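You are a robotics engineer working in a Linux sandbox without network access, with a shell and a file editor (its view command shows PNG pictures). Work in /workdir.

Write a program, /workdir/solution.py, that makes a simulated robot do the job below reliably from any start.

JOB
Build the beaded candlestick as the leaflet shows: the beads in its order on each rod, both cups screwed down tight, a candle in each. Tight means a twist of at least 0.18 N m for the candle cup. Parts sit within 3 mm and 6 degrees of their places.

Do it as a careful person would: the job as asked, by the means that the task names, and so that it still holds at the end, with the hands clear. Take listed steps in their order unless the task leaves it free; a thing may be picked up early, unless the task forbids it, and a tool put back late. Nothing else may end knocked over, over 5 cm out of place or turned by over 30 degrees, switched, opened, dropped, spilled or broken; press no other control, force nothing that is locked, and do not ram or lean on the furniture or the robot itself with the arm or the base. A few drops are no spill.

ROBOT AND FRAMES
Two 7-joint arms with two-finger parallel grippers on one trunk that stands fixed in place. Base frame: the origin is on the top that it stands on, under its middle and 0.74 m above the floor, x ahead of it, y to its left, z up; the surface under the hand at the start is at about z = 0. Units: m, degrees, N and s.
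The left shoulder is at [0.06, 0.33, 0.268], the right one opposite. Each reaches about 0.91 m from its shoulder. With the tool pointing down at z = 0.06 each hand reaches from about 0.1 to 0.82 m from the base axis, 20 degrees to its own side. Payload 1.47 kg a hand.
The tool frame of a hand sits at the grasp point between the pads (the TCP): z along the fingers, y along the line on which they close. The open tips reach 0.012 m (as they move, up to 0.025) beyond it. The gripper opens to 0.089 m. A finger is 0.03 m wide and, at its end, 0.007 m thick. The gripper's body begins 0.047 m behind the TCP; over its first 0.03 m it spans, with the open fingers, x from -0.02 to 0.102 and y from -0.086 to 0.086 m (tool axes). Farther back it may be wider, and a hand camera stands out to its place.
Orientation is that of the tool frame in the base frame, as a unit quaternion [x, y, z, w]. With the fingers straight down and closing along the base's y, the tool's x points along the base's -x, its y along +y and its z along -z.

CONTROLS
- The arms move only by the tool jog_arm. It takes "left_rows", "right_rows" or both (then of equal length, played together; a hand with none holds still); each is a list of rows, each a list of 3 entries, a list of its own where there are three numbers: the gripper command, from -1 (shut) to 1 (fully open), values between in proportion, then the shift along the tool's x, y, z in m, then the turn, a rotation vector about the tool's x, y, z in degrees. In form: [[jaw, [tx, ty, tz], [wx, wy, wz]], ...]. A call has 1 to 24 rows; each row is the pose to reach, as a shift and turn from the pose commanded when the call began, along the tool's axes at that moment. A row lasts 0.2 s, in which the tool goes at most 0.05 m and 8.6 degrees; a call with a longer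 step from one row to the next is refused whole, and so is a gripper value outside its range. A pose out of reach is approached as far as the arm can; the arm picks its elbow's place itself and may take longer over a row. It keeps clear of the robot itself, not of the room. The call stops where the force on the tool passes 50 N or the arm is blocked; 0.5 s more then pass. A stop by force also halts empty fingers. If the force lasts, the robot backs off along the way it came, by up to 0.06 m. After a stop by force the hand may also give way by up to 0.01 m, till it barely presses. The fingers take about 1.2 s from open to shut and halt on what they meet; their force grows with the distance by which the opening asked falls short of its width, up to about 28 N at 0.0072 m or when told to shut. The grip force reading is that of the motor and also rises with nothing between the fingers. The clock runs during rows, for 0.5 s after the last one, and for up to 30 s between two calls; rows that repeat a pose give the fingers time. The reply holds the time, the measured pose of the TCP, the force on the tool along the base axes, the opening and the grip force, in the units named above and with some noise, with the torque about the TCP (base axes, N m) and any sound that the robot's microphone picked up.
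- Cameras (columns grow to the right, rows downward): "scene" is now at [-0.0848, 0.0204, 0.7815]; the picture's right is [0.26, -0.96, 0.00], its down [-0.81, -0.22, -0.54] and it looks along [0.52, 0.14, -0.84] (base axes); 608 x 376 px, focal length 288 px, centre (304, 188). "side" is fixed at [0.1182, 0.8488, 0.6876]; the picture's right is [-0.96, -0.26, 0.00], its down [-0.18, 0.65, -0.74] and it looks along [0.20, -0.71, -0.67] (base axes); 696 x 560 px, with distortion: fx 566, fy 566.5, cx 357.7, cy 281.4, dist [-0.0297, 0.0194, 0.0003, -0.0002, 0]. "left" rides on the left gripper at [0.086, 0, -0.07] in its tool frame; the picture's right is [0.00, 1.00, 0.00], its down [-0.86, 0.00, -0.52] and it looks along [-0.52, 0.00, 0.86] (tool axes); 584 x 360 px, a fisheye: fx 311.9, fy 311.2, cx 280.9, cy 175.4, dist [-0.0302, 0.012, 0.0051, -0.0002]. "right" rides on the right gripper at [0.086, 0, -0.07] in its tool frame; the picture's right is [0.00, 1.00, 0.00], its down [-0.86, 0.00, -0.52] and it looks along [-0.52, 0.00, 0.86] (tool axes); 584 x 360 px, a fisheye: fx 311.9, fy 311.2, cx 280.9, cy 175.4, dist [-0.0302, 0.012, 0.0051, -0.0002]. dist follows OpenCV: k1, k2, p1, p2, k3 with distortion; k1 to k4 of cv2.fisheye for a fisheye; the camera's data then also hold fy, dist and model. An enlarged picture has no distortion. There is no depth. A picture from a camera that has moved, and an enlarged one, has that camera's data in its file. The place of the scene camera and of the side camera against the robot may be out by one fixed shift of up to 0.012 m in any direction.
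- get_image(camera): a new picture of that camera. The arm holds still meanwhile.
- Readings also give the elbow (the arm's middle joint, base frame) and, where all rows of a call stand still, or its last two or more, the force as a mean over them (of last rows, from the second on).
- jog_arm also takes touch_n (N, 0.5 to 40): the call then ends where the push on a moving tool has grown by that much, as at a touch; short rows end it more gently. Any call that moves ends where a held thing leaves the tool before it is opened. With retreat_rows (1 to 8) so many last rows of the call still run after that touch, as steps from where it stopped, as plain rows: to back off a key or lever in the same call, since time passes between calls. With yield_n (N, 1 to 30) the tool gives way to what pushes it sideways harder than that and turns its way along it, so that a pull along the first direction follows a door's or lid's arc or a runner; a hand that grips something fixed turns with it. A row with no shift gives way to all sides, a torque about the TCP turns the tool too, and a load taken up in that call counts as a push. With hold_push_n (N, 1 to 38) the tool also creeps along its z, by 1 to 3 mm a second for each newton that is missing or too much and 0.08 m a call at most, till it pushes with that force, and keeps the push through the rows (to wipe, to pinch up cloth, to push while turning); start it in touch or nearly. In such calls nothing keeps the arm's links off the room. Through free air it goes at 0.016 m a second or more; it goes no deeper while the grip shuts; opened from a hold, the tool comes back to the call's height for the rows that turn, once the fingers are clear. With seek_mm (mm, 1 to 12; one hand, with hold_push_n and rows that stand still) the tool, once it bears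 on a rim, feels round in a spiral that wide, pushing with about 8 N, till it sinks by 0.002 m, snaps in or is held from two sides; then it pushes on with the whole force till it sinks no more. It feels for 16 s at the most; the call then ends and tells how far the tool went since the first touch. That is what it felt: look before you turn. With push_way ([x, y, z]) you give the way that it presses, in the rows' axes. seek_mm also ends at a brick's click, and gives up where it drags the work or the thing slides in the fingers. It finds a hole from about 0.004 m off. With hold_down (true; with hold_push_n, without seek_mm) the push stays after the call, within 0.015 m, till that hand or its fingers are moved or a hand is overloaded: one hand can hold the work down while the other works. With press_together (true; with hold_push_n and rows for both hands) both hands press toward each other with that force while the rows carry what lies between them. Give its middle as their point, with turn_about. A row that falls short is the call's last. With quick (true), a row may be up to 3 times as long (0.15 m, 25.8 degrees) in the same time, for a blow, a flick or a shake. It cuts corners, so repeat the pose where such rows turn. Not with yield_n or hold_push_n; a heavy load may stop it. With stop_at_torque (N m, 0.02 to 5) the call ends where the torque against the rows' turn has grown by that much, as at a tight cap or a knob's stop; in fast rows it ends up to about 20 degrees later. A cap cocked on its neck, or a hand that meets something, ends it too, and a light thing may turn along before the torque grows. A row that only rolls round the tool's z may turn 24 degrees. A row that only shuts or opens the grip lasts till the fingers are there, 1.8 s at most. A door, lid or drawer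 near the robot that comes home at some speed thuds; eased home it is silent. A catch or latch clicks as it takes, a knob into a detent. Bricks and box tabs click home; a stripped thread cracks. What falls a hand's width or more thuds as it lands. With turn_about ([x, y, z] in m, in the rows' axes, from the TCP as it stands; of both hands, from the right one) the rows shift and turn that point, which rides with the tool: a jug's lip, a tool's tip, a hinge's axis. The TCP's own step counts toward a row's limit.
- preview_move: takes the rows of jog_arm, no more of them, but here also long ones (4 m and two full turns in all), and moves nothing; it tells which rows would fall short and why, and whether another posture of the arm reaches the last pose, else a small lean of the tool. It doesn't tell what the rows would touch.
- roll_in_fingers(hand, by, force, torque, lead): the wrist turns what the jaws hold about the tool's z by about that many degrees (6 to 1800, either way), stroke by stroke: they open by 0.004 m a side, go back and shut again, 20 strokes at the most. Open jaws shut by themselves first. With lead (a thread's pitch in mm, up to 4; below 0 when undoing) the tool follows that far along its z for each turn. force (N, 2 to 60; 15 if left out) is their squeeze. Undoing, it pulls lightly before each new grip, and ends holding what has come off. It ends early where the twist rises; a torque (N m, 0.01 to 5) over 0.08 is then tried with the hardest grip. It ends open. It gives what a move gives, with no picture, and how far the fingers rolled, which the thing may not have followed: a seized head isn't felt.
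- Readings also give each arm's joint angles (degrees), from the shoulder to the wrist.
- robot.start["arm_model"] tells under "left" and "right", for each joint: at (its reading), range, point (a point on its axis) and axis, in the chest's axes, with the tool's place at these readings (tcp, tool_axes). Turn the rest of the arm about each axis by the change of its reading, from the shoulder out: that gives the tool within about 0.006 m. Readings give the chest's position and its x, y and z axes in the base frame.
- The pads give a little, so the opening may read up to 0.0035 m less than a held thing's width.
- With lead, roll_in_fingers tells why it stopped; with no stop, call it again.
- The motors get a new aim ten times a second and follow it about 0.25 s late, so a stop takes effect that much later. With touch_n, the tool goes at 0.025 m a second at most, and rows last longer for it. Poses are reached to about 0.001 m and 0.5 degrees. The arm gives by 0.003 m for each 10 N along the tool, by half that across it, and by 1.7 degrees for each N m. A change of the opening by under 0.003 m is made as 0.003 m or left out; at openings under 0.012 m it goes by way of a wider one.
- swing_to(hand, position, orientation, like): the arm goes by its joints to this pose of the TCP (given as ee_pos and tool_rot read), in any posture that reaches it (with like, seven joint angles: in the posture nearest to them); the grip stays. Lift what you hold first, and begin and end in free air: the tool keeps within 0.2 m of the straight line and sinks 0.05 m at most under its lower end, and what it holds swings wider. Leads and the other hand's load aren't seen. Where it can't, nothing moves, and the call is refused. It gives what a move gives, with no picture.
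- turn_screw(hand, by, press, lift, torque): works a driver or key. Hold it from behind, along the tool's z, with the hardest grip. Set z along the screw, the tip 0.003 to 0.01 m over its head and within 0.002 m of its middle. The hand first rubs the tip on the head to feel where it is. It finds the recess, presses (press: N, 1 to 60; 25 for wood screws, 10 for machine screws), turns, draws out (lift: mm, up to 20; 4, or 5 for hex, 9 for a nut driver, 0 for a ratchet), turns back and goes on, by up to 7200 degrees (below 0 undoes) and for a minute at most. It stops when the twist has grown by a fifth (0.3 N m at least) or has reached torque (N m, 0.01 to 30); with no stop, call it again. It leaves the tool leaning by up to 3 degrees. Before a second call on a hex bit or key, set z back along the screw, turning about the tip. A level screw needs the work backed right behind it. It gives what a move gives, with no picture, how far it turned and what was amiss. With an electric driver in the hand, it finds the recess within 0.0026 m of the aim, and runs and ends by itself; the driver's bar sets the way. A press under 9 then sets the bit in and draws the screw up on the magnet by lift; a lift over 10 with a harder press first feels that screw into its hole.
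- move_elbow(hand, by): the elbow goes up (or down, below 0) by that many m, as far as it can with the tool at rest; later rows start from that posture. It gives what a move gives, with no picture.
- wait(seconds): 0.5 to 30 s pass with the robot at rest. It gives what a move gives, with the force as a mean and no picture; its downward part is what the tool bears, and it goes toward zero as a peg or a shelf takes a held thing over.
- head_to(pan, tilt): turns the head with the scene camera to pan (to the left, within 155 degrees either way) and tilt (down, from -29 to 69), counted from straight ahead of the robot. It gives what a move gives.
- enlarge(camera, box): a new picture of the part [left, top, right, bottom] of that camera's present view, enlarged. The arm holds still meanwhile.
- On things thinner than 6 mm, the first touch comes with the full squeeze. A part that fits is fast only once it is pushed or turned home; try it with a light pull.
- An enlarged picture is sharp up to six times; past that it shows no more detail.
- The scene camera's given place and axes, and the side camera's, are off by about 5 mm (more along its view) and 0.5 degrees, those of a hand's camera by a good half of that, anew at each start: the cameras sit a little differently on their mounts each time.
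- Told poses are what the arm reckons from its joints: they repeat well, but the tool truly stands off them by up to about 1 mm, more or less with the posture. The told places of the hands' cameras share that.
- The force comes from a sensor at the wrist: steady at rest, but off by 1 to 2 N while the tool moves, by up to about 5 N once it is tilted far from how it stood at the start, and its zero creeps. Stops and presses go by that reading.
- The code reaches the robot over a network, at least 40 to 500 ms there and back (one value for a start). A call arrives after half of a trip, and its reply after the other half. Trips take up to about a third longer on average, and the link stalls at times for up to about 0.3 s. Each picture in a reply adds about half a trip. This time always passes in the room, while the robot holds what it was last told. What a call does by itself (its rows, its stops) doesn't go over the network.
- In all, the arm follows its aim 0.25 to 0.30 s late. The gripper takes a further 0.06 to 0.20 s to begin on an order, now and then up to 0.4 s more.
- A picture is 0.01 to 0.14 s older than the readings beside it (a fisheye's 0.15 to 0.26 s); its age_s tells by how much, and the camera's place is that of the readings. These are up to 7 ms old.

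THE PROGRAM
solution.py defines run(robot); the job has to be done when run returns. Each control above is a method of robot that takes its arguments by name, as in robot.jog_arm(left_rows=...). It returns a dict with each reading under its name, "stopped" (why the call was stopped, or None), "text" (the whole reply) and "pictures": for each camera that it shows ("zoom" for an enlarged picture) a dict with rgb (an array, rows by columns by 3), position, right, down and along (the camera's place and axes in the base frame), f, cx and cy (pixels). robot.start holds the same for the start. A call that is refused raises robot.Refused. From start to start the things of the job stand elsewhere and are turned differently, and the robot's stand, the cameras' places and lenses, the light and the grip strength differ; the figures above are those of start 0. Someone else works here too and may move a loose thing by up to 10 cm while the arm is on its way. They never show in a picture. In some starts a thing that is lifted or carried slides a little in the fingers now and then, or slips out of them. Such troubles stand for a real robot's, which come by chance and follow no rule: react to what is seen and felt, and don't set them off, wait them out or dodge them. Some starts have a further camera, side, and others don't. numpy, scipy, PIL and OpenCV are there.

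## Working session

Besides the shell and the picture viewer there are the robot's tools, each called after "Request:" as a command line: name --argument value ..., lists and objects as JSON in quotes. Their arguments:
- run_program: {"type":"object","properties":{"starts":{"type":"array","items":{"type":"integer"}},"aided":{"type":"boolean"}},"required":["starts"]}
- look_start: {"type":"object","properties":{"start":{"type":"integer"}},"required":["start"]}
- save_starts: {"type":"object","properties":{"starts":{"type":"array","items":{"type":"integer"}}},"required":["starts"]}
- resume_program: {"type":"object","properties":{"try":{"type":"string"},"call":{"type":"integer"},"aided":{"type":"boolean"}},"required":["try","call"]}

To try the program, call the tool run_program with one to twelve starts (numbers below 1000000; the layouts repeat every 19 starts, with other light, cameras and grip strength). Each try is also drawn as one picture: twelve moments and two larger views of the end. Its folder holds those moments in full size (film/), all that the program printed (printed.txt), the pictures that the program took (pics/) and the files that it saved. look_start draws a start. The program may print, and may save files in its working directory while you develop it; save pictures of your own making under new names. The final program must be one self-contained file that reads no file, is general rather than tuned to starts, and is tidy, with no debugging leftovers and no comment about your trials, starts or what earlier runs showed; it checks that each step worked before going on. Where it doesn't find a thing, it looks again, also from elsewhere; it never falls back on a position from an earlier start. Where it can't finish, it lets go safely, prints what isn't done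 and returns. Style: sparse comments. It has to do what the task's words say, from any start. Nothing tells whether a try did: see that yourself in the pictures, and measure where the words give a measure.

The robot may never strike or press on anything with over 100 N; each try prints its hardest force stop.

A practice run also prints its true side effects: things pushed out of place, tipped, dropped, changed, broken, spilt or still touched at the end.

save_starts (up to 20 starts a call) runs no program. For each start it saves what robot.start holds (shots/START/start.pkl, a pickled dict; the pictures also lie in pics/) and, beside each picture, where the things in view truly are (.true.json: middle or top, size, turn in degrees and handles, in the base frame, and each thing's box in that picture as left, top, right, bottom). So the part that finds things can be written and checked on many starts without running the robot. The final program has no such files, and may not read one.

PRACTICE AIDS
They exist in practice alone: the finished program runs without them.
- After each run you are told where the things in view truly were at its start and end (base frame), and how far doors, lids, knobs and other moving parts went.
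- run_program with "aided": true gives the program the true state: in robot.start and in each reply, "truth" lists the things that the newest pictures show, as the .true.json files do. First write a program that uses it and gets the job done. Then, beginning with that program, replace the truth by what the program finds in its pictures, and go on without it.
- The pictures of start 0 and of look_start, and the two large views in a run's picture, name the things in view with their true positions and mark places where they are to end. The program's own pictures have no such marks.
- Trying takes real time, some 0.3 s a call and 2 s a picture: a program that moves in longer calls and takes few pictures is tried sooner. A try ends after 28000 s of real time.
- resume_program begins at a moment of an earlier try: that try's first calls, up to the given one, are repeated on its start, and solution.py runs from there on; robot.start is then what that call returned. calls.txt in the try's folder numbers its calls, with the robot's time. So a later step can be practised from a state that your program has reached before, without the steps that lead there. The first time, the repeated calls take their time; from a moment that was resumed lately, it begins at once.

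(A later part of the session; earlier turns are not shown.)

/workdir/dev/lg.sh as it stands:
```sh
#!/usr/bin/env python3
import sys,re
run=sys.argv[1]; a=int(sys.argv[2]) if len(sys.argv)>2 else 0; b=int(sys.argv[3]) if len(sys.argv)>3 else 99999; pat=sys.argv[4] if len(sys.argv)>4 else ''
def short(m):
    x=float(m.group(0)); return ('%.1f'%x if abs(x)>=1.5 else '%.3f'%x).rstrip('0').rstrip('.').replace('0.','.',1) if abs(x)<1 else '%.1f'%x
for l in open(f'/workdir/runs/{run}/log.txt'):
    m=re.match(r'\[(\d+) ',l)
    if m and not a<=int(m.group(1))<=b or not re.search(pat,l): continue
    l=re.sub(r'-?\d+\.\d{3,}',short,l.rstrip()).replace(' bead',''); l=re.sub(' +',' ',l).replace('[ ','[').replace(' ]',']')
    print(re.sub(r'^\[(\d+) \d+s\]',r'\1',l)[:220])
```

```bash
cd /workdir && for r in runs/026_* runs/028_* runs/030_* runs/031_* runs/033_*; do dev/lg.sh $(basename $r) 0 9999 "" | awk -v R=$(basename $r) '/ grasp /{k=$3} / enter /{if(l){print l, "->", $0; l=""}; e=$0} / lean /{l=R" "k" "e" | "$0} /TROUBLE/{if(l){print l,"->",$0;l=""}} / pull /{if(l){l=l" "$0}}' ; done 2>&1 | sed 's/enter //g' | cut -c1-190
```

```text
026_start10 spacer 110 True [-.965 .328 3.7] [-0.6 0.4 -0.1] | 111 lean [1.9 1.3 0.7] -> 114 False [-.465 -.572 7.3] [-0.5 0. 0.3]
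026_start15 disc 230 True [-.227 .233 .368] [0.2 0.8 0.4] | 231 lean [1. 0.6 0.7] -> 234 False [-.327 -.967 8.1] [0.5 -0.1 0.5]
026_start15 disc 257 True [-.198 -.046 .61] [-1. 0.6 0.5] | 258 lean [-0.6 2.6 6.1] -> 261 False [.538 -.793 8.3] [-0.3 -0.3 0.3]
026_start15 spacer 416 True [-.788 -.264 2.8] [-0.4 0.3 0.7] | 417 lean [1.1 1. 0.6] -> 420 False [-.288 -.762 7.9] [-0.1 -0.7 -0.2]
026_start15 cup 704 True [-.872 .29 .182] [0.3 -0.1 1.3] | 705 lean [0.8 -2. 8.3] -> 708 True [.717 .643 .127] [-0.7 -0.1 1.5]
026_start15 cup 708 True [.717 .643 .127] [-0.7 -0.1 1.5] | 709 lean [-3.4 -1.5 8.8] -> 712 True [.389 2.1 .134] [-0.5 -0.6 1.5]
026_start15 cup 712 True [.389 2.1 .134] [-0.5 -0.6 1.5] | 713 lean [-0.9 -3.2 8.9] -> 715 TROUBLE the cup didn't go on
026_start15 cup 727 True [2.1 -.396 -.1] [-0.3 -0.7 1.3] | 728 lean [-2.7 -0.8 7.7] -> 731 True [.996 -.132 -.201] [-1.2 -0.7 0.5]
026_start15 cup 731 True [.996 -.132 -.201] [-1.2 -0.7 0.5] | 732 lean [-1. 0. 7.] -> 734 TROUBLE the cup didn't go on
026_start15 cup 797 True [.34 .157 .098] [0.1 -0.5 0.9] | 798 lean [-1.4 -3.4 7.1] -> 801 True [.58 .186 .005] [-0.3 -0.5 1.]
026_start15 cup 801 True [.58 .186 .005] [-0.3 -0.5 1.] | 802 lean [-0.3 0.4 6.2] -> 804 TROUBLE the cup didn't go on
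026_start16 spacer 103 True [.115 -.164 2.3] [0. 0.9 0.] | 104 lean [0.3 0.3 -0.2] -> 107 False [-.387 -.833 7.6] [0.2 0.1 -0.1]
026_start16 disc 183 True [.397 -.381 2.2] [0.6 -0.1 1.1] | 184 lean [-0.4 3. 8.6] -> 187 True [.638 -.554 3.5] [0.1 1. 0.2]
026_start16 disc 187 True [.638 -.554 3.5] [0.1 1. 0.2] | 188 lean [0.7 1.1 0.5] -> 191 False [.526 -1.5 7.4] [0.6 -0.2 0.2]
026_start16 disc 215 True [.047 -.197 .903] [-0.1 0.2 0.8] | 216 lean [-3.1 2.7 7.] -> 219 False [.387 -1.0 7.9] [0. 0.1 0.]
026_start16 round 318 True [-.388 .075 1.2] [0.5 0.9 0.1] | 319 lean [-0.5 0.8 -0.1] -> 322 False [.967 -1.2 8.0] [-0.1 0.6 0.]
026_start16 round 345 True [-.473 .742 .617] [0.4 0.3 0.8] | 346 lean [0.4 0.1 -0.3] -> 349 False [-.443 -.698 8.1] [0.7 -0.1 0.1]
026_start16 candle 695 True [-.126 .014 2.9] [0.3 0.7 1.7] | 696 lean [0.3 2.1 9.2] -> 699 True [.372 -1.1 3.0] [0.5 0.6 1.]
026_start16 candle 699 True [.372 -1.1 3.0] [0.5 0.6 1.] | 700 lean [-1.1 1.5 9.3] -> 703 True [.04 -1.0 3.2] [0. 0.7 1.3]
026_start16 candle 703 True [.04 -1.0 3.2] [0. 0.7 1.3] | 704 lean [-0.7 -0.7 8.8] -> 706 TROUBLE the candle didn't go on
026_start17 spacer 480 True [.371 .579 2.6] [-0.3 -0.1 0.] | 481 lean [-1.1 0.2 0.7] -> 484 False [.452 .44 7.2] [0. 0.2 0.2]
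026_start18 disc 205 True [.171 -.086 .899] [-0.2 0.2 0.8] | 206 lean [-4.1 1.7 7.] -> 209 False [.639 -.891 8.2] [0. -0.7 0.7]
026_start18 barrel 233 True [-.154 .031 1.3] [-0.2 -0.4 0.2] | 234 lean [0. 0. 0.2] -> 237 False [.447 -.129 7.9] [-0.1 -0.2 0.4]
026_start18 small 266 True [-.319 -1.2 2.2] [0.1 -0.1 -0.2] | 267 lean [0.1 0. -0.1] -> 270 False [.086 .158 7.8] [0. 0. 0.2]
026_start18 small 465 True [-.228 .268 2.4] [0. 0.5 -0.1] | 466 lean [0.7 0.2 0.] -> 469 False [-.198 -.476 7.2] [0.3 0.6 -0.1]
026_start4 spacer 74 True [-.655 -.163 2.3] [0.1 1. 0.] | 75 lean [1.7 1.4 1.] -> 78 False [-.555 -.163 8.1] [0.2 0.1 0.2]
026_start4 small 253 True [-.425 .178 1.1] [-0.1 0. -0.2] | 254 lean [1.8 1.2 0.4] -> 257 False [-.325 -.122 7.9] [-0.5 -0.3 0.2]
026_start4 disc 291 True [-.357 -.158 .422] [0.3 0.1 -0.2] | 292 lean [1.8 0.2 -0.2] -> 295 False [-.634 -.251 8.0] [0.3 0. 0.2]
026_start4 small 482 True [-.113 .115 -.594] [-0.2 0.5 1.] | 483 lean [-1.2 3.3 7.2] -> 486 False [.331 -1.7 7.8] [0.2 -0.4 -0.2]
028_start26 barrel 166 True [-.257 -0.01 .083] [-0.2 0. -0.2] | 167 lean [0.3 1.4 -0.1] -> 170 False [.469 -.874 7.8] [0. 0. 0.]
028_start29 disc 183 True [-.259 -.338 .788] [-0.4 0.2 0.] | 184 lean [-1.5 1.1 3.4] -> 187 False [1.1 -.437 7.8] [-0.3 0. -0.1]
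028_start29 round 353 True [.103 -.345 .752] [-0.3 0. -0.3] | 354 lean [0.6 0.8 -0.6] -> 357 False [.219 -.746 7.5] [-0.2 0.1 -0.1]
028_start29 round 380 True [-.145 -.116 .902] [-0.3 0.3 -0.3] | 381 lean [-0.3 1.4 0.8] -> 384 False [.958 -.236 7.7] [0. -0.1 -0.2]
028_start29 spacer 407 True [-.541 -.131 3.2] [0.1 0.3 -0.2] | 408 lean [2.7 2. 1.3] -> 411 False [-1.0 -1.5 7.0] [-0.2 0. -0.1]
028_start30 disc 288 True [.497 -.271 .552] [-0.5 0.1 0.] | 289 lean [-2.5 1.3 3.7] -> 292 False [1.1 -.523 7.7] [-0.6 0.5 0.4]
028_start30 small 341 True [.258 .092 1.5] [0. 0.1 0.2] | 342 lean [-2.4 -0.3 0.9] -> 345 False [.458 .092 8.1] [0. 0.1 0.1]
028_start30 small 855 True [.289 .531 1.4] [-0.3 0.4 -0.3] | 856 lean [-0.6 -2.1 0.7] -> 859 False [.963 -.029 8.0] [0.2 0.5 -0.3]
028_start30 spacer 909 True [-.455 .25 2.3] [-0.6 0.5 0.4] | 910 lean [-0.6 -0.5 0.1] -> 913 False [.611 -.755 8.5] [-0.3 0. 0.1]
028_start31 disc 212 True [-.354 .061 1.2] [-0.7 0.2 0.2] | 213 lean [-0.2 -0.1 0.3] -> 216 False [.381 .068 7.8] [-1. 0.8 0.1]
028_start31 small 263 True [-.399 .305 2.3] [-0.1 -0.1 -0.1] | 264 lean [-0.3 -0.8 0.] -> 267 False [.654 -.169 7.6] [0. -0.4 0.1]
028_start31 spacer 371 True [.306 .343 2.4] [-0.8 -0.1 -0.3] | 372 lean [-1. 0.4 0.4] -> 375 True [.155 -.205 2.2] [-0.8 -0.3 -0.2]
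028_start31 spacer 375 True [.155 -.205 2.2] [-0.8 -0.3 -0.2] | 376 lean [-0.3 0. 0.] -> 379 False [.506 -.157 8.0] [0.1 -0.3 -0.4]
028_start31 small 402 True [.174 .098 1.9] [-0.8 -0.3 0.] | 403 lean [-2.8 -0.7 0.9] -> 406 False [.922 .046 8.2] [0. 0.1 0.1]
028_start33 cup 535 True [-.236 -.581 .465] [0.4 -0.1 0.9] | 536 lean [0.8 -1.7 6.7] -> 539 True [.818 .422 .358] [0.1 0.5 1.]
028_start33 cup 539 True [.818 .422 .358] [0.1 0.5 1.] | 540 lean [-2.2 0.1 7.3] -> 543 True [.519 .734 .454] [-0.2 -0.1 1.2]
028_start33 cup 543 True [.519 .734 .454] [-0.2 -0.1 1.2] | 544 lean [-1. -2.6 7.3] -> 546 TROUBLE the cup didn't go on
028_start33 cup 557 True [-0.24 -.047 .476] [-0.4 -0.8 0.6] | 558 lean [-1.3 -3.3 6.9] -> 561 True [1.9 .476 .405] [-0.8 -0.3 0.6]
028_start33 cup 561 True [1.9 .476 .405] [-0.8 -0.3 0.6] | 562 lean [-3.5 1.4 6.6] -> 565 False [1.6 .093 .157] [-1.6 -1. 5.4]
028_start33 cup 565 False [1.6 .093 .157] [-1.6 -1. 5.4] | 566 lean [-1.4 -1. 5.5] -> 568 TROUBLE the cup didn't go on
028_start33 cup 696 True [-.339 .23 .682] [0.1 -0.4 1.6] | 697 lean [0.4 -0.9 7.2] -> 700 True [-1.83 1.1 1.1] [0.1 -0.4 1.1]
028_start33 cup 700 True [-1.83 1.1 1.1] [0.1 -0.4 1.1] | 701 lean [0.6 -1.2 7.] -> 703 TROUBLE the cup didn't go on
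030_start19 disc 176 True [.179 .268 1.4] [-0.4 0.1 0.5] | 177 lean [-4.3 0.1 6.3] -> 180 False [.587 -.324 8.2] [-0.2 -0.2 0.2]
030_start19 small 250 True [-.083 .572 1.7] [0. -0.2 -0.3] | 251 lean [-2.9 -1.1 3.6] -> 254 False [.449 .074 7.4] [0.1 0. -0.2]
030_start19 spacer 357 True [.051 .58 2.4] [-0.3 0.2 0.3] | 358 lean [-4. 0.3 6.1] -> 361 TROUBLE the arm can't bring the spacer down
030_start19 spacer 371 True [-.163 .407 2.5] [-0.1 0. -0.1] | 372 lean [-0.5 -0.5 -0.3] -> 375 False [-.041 .05 8.0] [-0.2 0. 0.]
030_start19 small 398 True [.429 .296 1.9] [-0.2 -0.1 -0.1] | 399 lean [-2.4 -0.4 0.6] -> 402 False [.33 .251 7.6] [0.2 0.2 0.]
030_start19 cup 474 True [.26 .053 1.3] [-0.7 -0.2 1.2] | 475 lean [-2.3 -3.2 7.4] 478 pull 6.7 -> 533 False [.161 .253 8.1] [0.1 0. 0.]
030_start20 disc 196 True [.077 .023 1.8] [-0.2 0.1 0.3] | 197 lean [-2.8 2.8 5.9] -> 200 False [.786 -.726 7.9] [-0.5 -0.5 -0.2]
030_start20 barrel 248 True [-.432 -.787 -.417] [1. 0.8 0.5] | 249 lean [1.2 4. 9.] -> 252 False [.007 -.22 7.6] [0. 2.4 0.3]
030_start20 spacer 511 True [-.192 .508 1.7] [-0.4 0.3 0.7] | 512 lean [0. -0.5 0.] -> 515 False [.158 .007 8.2] [0.4 -0.1 0.]
030_start23 spacer 80 True [-.239 -.066 2.1] [0.7 0.5 -0.2] | 81 lean [0.7 -0.6 -0.1] -> 84 True [-.183 1.1 2.0] [-0.1 0.1 0.2]
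030_start23 spacer 84 True [-.183 1.1 2.0] [-0.1 0.1 0.2] | 85 lean [-0.4 2.1 5.9] -> 88 False [.655 .037 7.8] [0.4 -0.3 0.]
030_start23 spacer 111 True [-.224 -.026 1.3] [-0.7 0.7 0.8] | 112 lean [0.3 1.6 0.6] -> 115 False [.455 -.485 7.7] [-0.2 0.1 0.1]
030_start23 disc 222 True [-.505 -.232 1.2] [0.4 -0.6 -0.3] | 223 lean [1.1 3.7 5.8] -> 226 False [.445 -1.2 8.0] [0.1 -0.1 -0.2]
030_start23 disc 302 True [-.153 .237 1.6] [0. -0.2 0.] | 303 lean [0. -0.5 -0.1] -> 306 False [-.095 -.044 7.9] [0. -0.2 0.]
030_start23 spacer 559 True [-0.37 -.057 2.0] [0. 0.7 1.] | 560 lean [1.6 3.9 6.5] -> 563 False [-.387 -1.1 7.9] [0.2 0. 0.2]
030_start23 dish 644 True [-.11 -.06 2.2] [0.3 0.9 -0.6] | 645 lean [1.8 3.4 1.] -> 648 False [-.01 .14 7.3] [-0.2 0.6 -0.3]
030_start24 spacer 92 True [-.188 -.097 3.9] [0.2 0. -0.4] | 93 lean [0. 0. -0.2] -> 96 False [-.088 -.397 7.7] [0. 0.2 0.1]
030_start35 disc 242 True [-.417 .219 1.9] [0.4 0.6 0.1] | 243 lean [0.3 -0.1 0.] -> 246 False [-.486 -.407 7.2] [-0.2 -0.1 0.6]
031_start28 spacer 86 True [.183 .165 2.5] [-0.5 0. 0.] | 87 lean [-0.4 -0.1 0.2] -> 90 False [.602 .085 7.8] [0.4 -0.2 0.]
031_start28 small 412 True [.191 .014 2.4] [0. -0.1 0.2] | 413 lean [0. 0. 0.3] -> 416 False [-.016 .417 8.0] [-1.3 0.1 0.]
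031_start28 cup 569 True [.234 -.069 -.151] [-0.3 0.2 1.1] | 570 lean [-3.2 2.7 10.6] 573 pull 7.1 -> 628 TROUBLE the dish lies otherwise than it seemed
031_start34 spacer 108 True [.072 .742 2.0] [-1. -1.3 0.7] | 109 lean [-2.9 -2. 5.6] -> 112 False [.907 .661 8.3] [0.2 0. -0.1]
031_start34 disc 211 True [.407 .35 1.4] [-0.4 -0.3 0.6] | 212 lean [-1. -1.4 0.7] -> 215 False [.518 1.1 7.9] [0.1 -0.3 0.2]
031_start34 barrel 242 True [.299 .455 1.91] [-1.7 -1.1 -0.1] | 243 lean [-1.8 -0.6 -0.3] -> 246 False [.539 -.489 7.6] [-0.1 -0.2 0.]
031_start34 round 383 True [-.069 .272 1.9] [-0.4 -0.8 -0.1] | 384 lean [-0.5 -0.7 -0.2] -> 387 False [.916 -.078 7.8] [-0.3 0.4 0.2]
031_start36 disc 190 True [-.137 -.381 1.1] [-0.5 0.5 0.5] | 191 lean [-0.4 1.9 5.8] -> 194 False [.993 -1.3 8.0] [-0.1 -0.2 0.1]
031_start36 disc 288 True [-.103 .051 -.001] [-0.3 0.7 0.] | 289 lean [-2.4 1.6 5.8] -> 292 False [.633 -1.3 8.3] [0.2 0.1 -0.1]
031_start36 spacer 369 True [-.058 .119 1.9] [-0.3 0.3 0.] | 370 lean [0.1 0.2 0.] -> 373 False [.093 .053 8.1] [-0.1 0.5 0.1]
031_start36 spacer 449 True [-.419 -.267 2.1] [-0.2 0.1 0.6] | 450 lean [-2.4 1.6 6.] -> 453 False [.581 -1.1 8.1] [0. -0.3 0.1]
031_start37 spacer 101 True [.153 -.174 .578] [-0.6 -0.7 0.4] | 102 lean [-1.1 -2.7 5.3] -> 105 False [.271 1.5 7.7] [-0.4 0.1 0.]
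031_start37 barrel 156 True [-.441 .052 1.8] [0. -0.2 0.2] | 157 lean [-0.1 -0.2 0.1] -> 160 False [-.384 .163 7.7] [-0.1 -0.3 0.2]
031_start37 disc 183 True [-.309 -.252 1.6] [-0.3 0.9 0.6] | 184 lean [1. 1. 0.] -> 187 False [-.399 .499 8.1] [0.2 1.2 -0.3]
031_start37 disc 211 True [-.417 .512 .835] [0. 0.5 0.2] | 212 lean [0.6 3.9 7.2] -> 215 False [.196 -.789 8.0] [0. 0.2 -0.2]
031_start37 small 410 True [-.264 .177 1.7] [0.2 0.2 -0.1] | 411 lean [1.5 2.4 5.5] -> 414 False [.482 -.888 8.1] [0. 0. -0.2]
031_start40 barrel 158 True [.061 -.065 2.0] [0. 0. -0.3] | 159 lean [0. -0.1 -0.2] -> 162 False [-.336 .137 7.5] [0. -0.1 -0.1]
031_start40 disc 186 True [-.077 -.318 1.9] [-0.3 0.5 0.1] | 187 lean [-0.2 2.4 5.6] -> 190 False [.223 -.818 7.7] [-0.1 -0.2 -0.1]
031_start40 disc 215 True [-.302 .508 .284] [0. 0.5 0.7] | 216 lean [-2.1 1.3 5.9] -> 219 False [1.1 -1.3 8.2] [0.3 0.1 0.]
031_start40 small 267 True [-.721 -.37 2.0] [0.4 -0.6 -0.3] | 268 lean [2.6 -0.2 0.9] -> 271 False [-.13 -.127 7.7] [-0.1 0. -0.2]
031_start40 disc 296 True [-.45 .229 1.3] [-0.4 0.4 0.5] | 297 lean [0.1 0.2 -0.2] -> 300 False [-.149 -.746 8.6] [-0.1 0. -0.2]
031_start43 small 413 True [-.697 -.534 2.4] [-0.5 -0.2 -0.1] | 414 lean [-0.1 -0.3 -0.3] -> 417 False [.103 .666 7.8] [-0.1 -0.2 -0.2]
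031_start48 small 420 True [-.102 -.052 1.4] [0.2 0.4 0.] | 421 lean [0.2 0.2 -0.2] -> 424 False [.289 .568 8.1] [0.1 0.2 -0.1]
031_start51 round 369 True [-.363 -.259 1.0] [-0.3 0.7 -0.6] | 370 lean [-0.4 -0.1 -0.2] -> 373 False [.009 -.477 8.4] [-0.2 -0.3 -0.3]
031_start51 spacer 434 True [-.148 -.153 1.9] [-1.1 0.5 0.8] | 435 lean [-2.6 2.9 7.3] -> 438 False [.919 -.906 8.0] [1. 0.4 0.6]
031_start54 disc 208 True [-.457 .526 -.138] [0.2 -0.1 0.1] | 209 lean [-1.6 1.9 4.9] -> 212 False [1.2 -.806 7.7] [0.3 0.2 0.2]
031_start54 round 315 True [.009 -.033 1.9] [0.6 -0.1 0.1] | 316 lean [2.9 0.4 0.6] -> 319 False [-.143 -.543 8.6] [0.2 -0.3 0.]
031_start54 spacer 455 True [-.459 -.461 1.7] [1.7 0.3 0.5] | 456 lean [2.4 0.7 0.7] -> 459 False [-.484 -.143 8.3] [-0.3 0.1 0.]
033_start39 small 272 True [.083 .299 2.1] [0.1 -0.3 0.] | 273 lean [1.6 -2.3 0.6] -> 276 False [.135 .589 7.6] [-0.2 -0.2 0.1]
033_start41 spacer 466 True [-.9 -.069 2.0] [0.9 1.5 -0.2] | 467 lean [2. 0.8 0.2] -> 470 False [-.476 -.087 8.1] [-0.1 0.2 0.]
033_start42 spacer 101 True [.218 -.058 2.3] [-1. 0.5 -0.5] | 102 lean [0. 0.2 -0.2] -> 105 True [-.456 .331 1.6] [-0.5 0.3 1.2]
033_start42 spacer 105 True [-.456 .331 1.6] [-0.5 0.3 1.2] | 106 lean [-2.9 0.3 6.3] -> 109 False [.518 -.258 8.4] [0. -0.1 -0.2]
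033_start42 spacer 433 True [-.209 .03 2.6] [0.3 0.2 0.4] | 434 lean [0.8 3.5 6.2] -> 437 True [-.146 -.698 3.4] [-0.1 0.6 0.3]
033_start42 spacer 437 True [-.146 -.698 3.4] [-0.1 0.6 0.3] | 438 lean [-2.6 3.2 6.9] -> 441 False [.386 -1.3 8.0] [0.5 -0.3 0.]
033_start42 small 465 True [-.008 -.091 2.6] [-0.8 -0.3 0.1] | 466 lean [-1.5 -0.1 0.7] -> 469 False [1.2 .079 8.0] [0.2 -0.1 0.2]
033_start42 dish 616 True [-.2 .107 1.7] [-0.4 0.2 1.4] | 617 lean [0. 0.3 0.3] -> 620 True [-.99 .146 1.1] [-0.7 0.3 0.8]
033_start42 dish 620 True [-.99 .146 1.1] [-0.7 0.3 0.8] | 621 lean [-0.4 -0.1 -0.2] -> 623 TROUBLE the dish didn't go on
033_start43 disc 238 True [.076 .393 1.5] [0.2 0.1 -0.2] | 239 lean [-0.1 0.1 0.1] -> 242 False [.15 -.688 7.2] [0. 0.1 -0.1]
033_start44 spacer 98 True [-.196 1.2 3.0] [-0.2 -0.2 0.6] | 99 lean [-2.4 0.3 5.9] -> 102 False [1.7 .463 8.4] [0.7 -1.3 0.5]
033_start44 barrel 155 True [.476 -0.17 1.3] [-0.1 0.1 0.2] | 156 lean [0. -0.3 0.3] -> 159 False [.028 .317 8.2] [0. -0.3 0.4]
033_start44 disc 183 True [-.413 .379 1.8] [-0.2 0.2 1.2] | 184 lean [0.2 0.2 0.3] -> 187 False [.517 -.103 8.3] [0.3 -0.4 0.4]
033_start44 disc 212 True [-.024 .214 2.8] [-0.5 0.2 -0.1] | 213 lean [-0.3 0.3 0.2] -> 216 False [.445 .078 7.8] [0.1 -0.1 0.1]
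033_start44 disc 294 True [-.013 .205 .658] [-0.5 -0.5 0.3] | 295 lean [-3. -1.2 6.7] -> 298 False [.92 .232 7.9] [-0.3 0. -0.1]
033_start44 candle 725 True [-.224 -.434 2.5] [0.3 0. 1.2] | 726 lean [1. 1.5 5.9] -> 729 False [1.2 -.512 8.5] [-1.8 0.5 -0.3]
033_start45 small 257 True [-.318 -.28 2.7] [-0.1 -0.3 0.2] | 258 lean [1. -0.3 -0.1] -> 261 False [-.518 -.08 7.7] [0. -0.1 0.1]
033_start46 spacer 437 True [.227 .069 2.5] [-0.3 0.3 0.7] | 438 lean [-2.2 0.6 5.6] -> 441 False [.314 -.437 7.5] [0.1 -0.3 -0.2]
033_start47 dish 593 True [-.108 -.321 1.4] [0. -0.6 0.4] | 594 lean [-0.1 0. 0.1] -> 597 False [.382 -.18 7.5] [0.1 -0.2 0.1]
```

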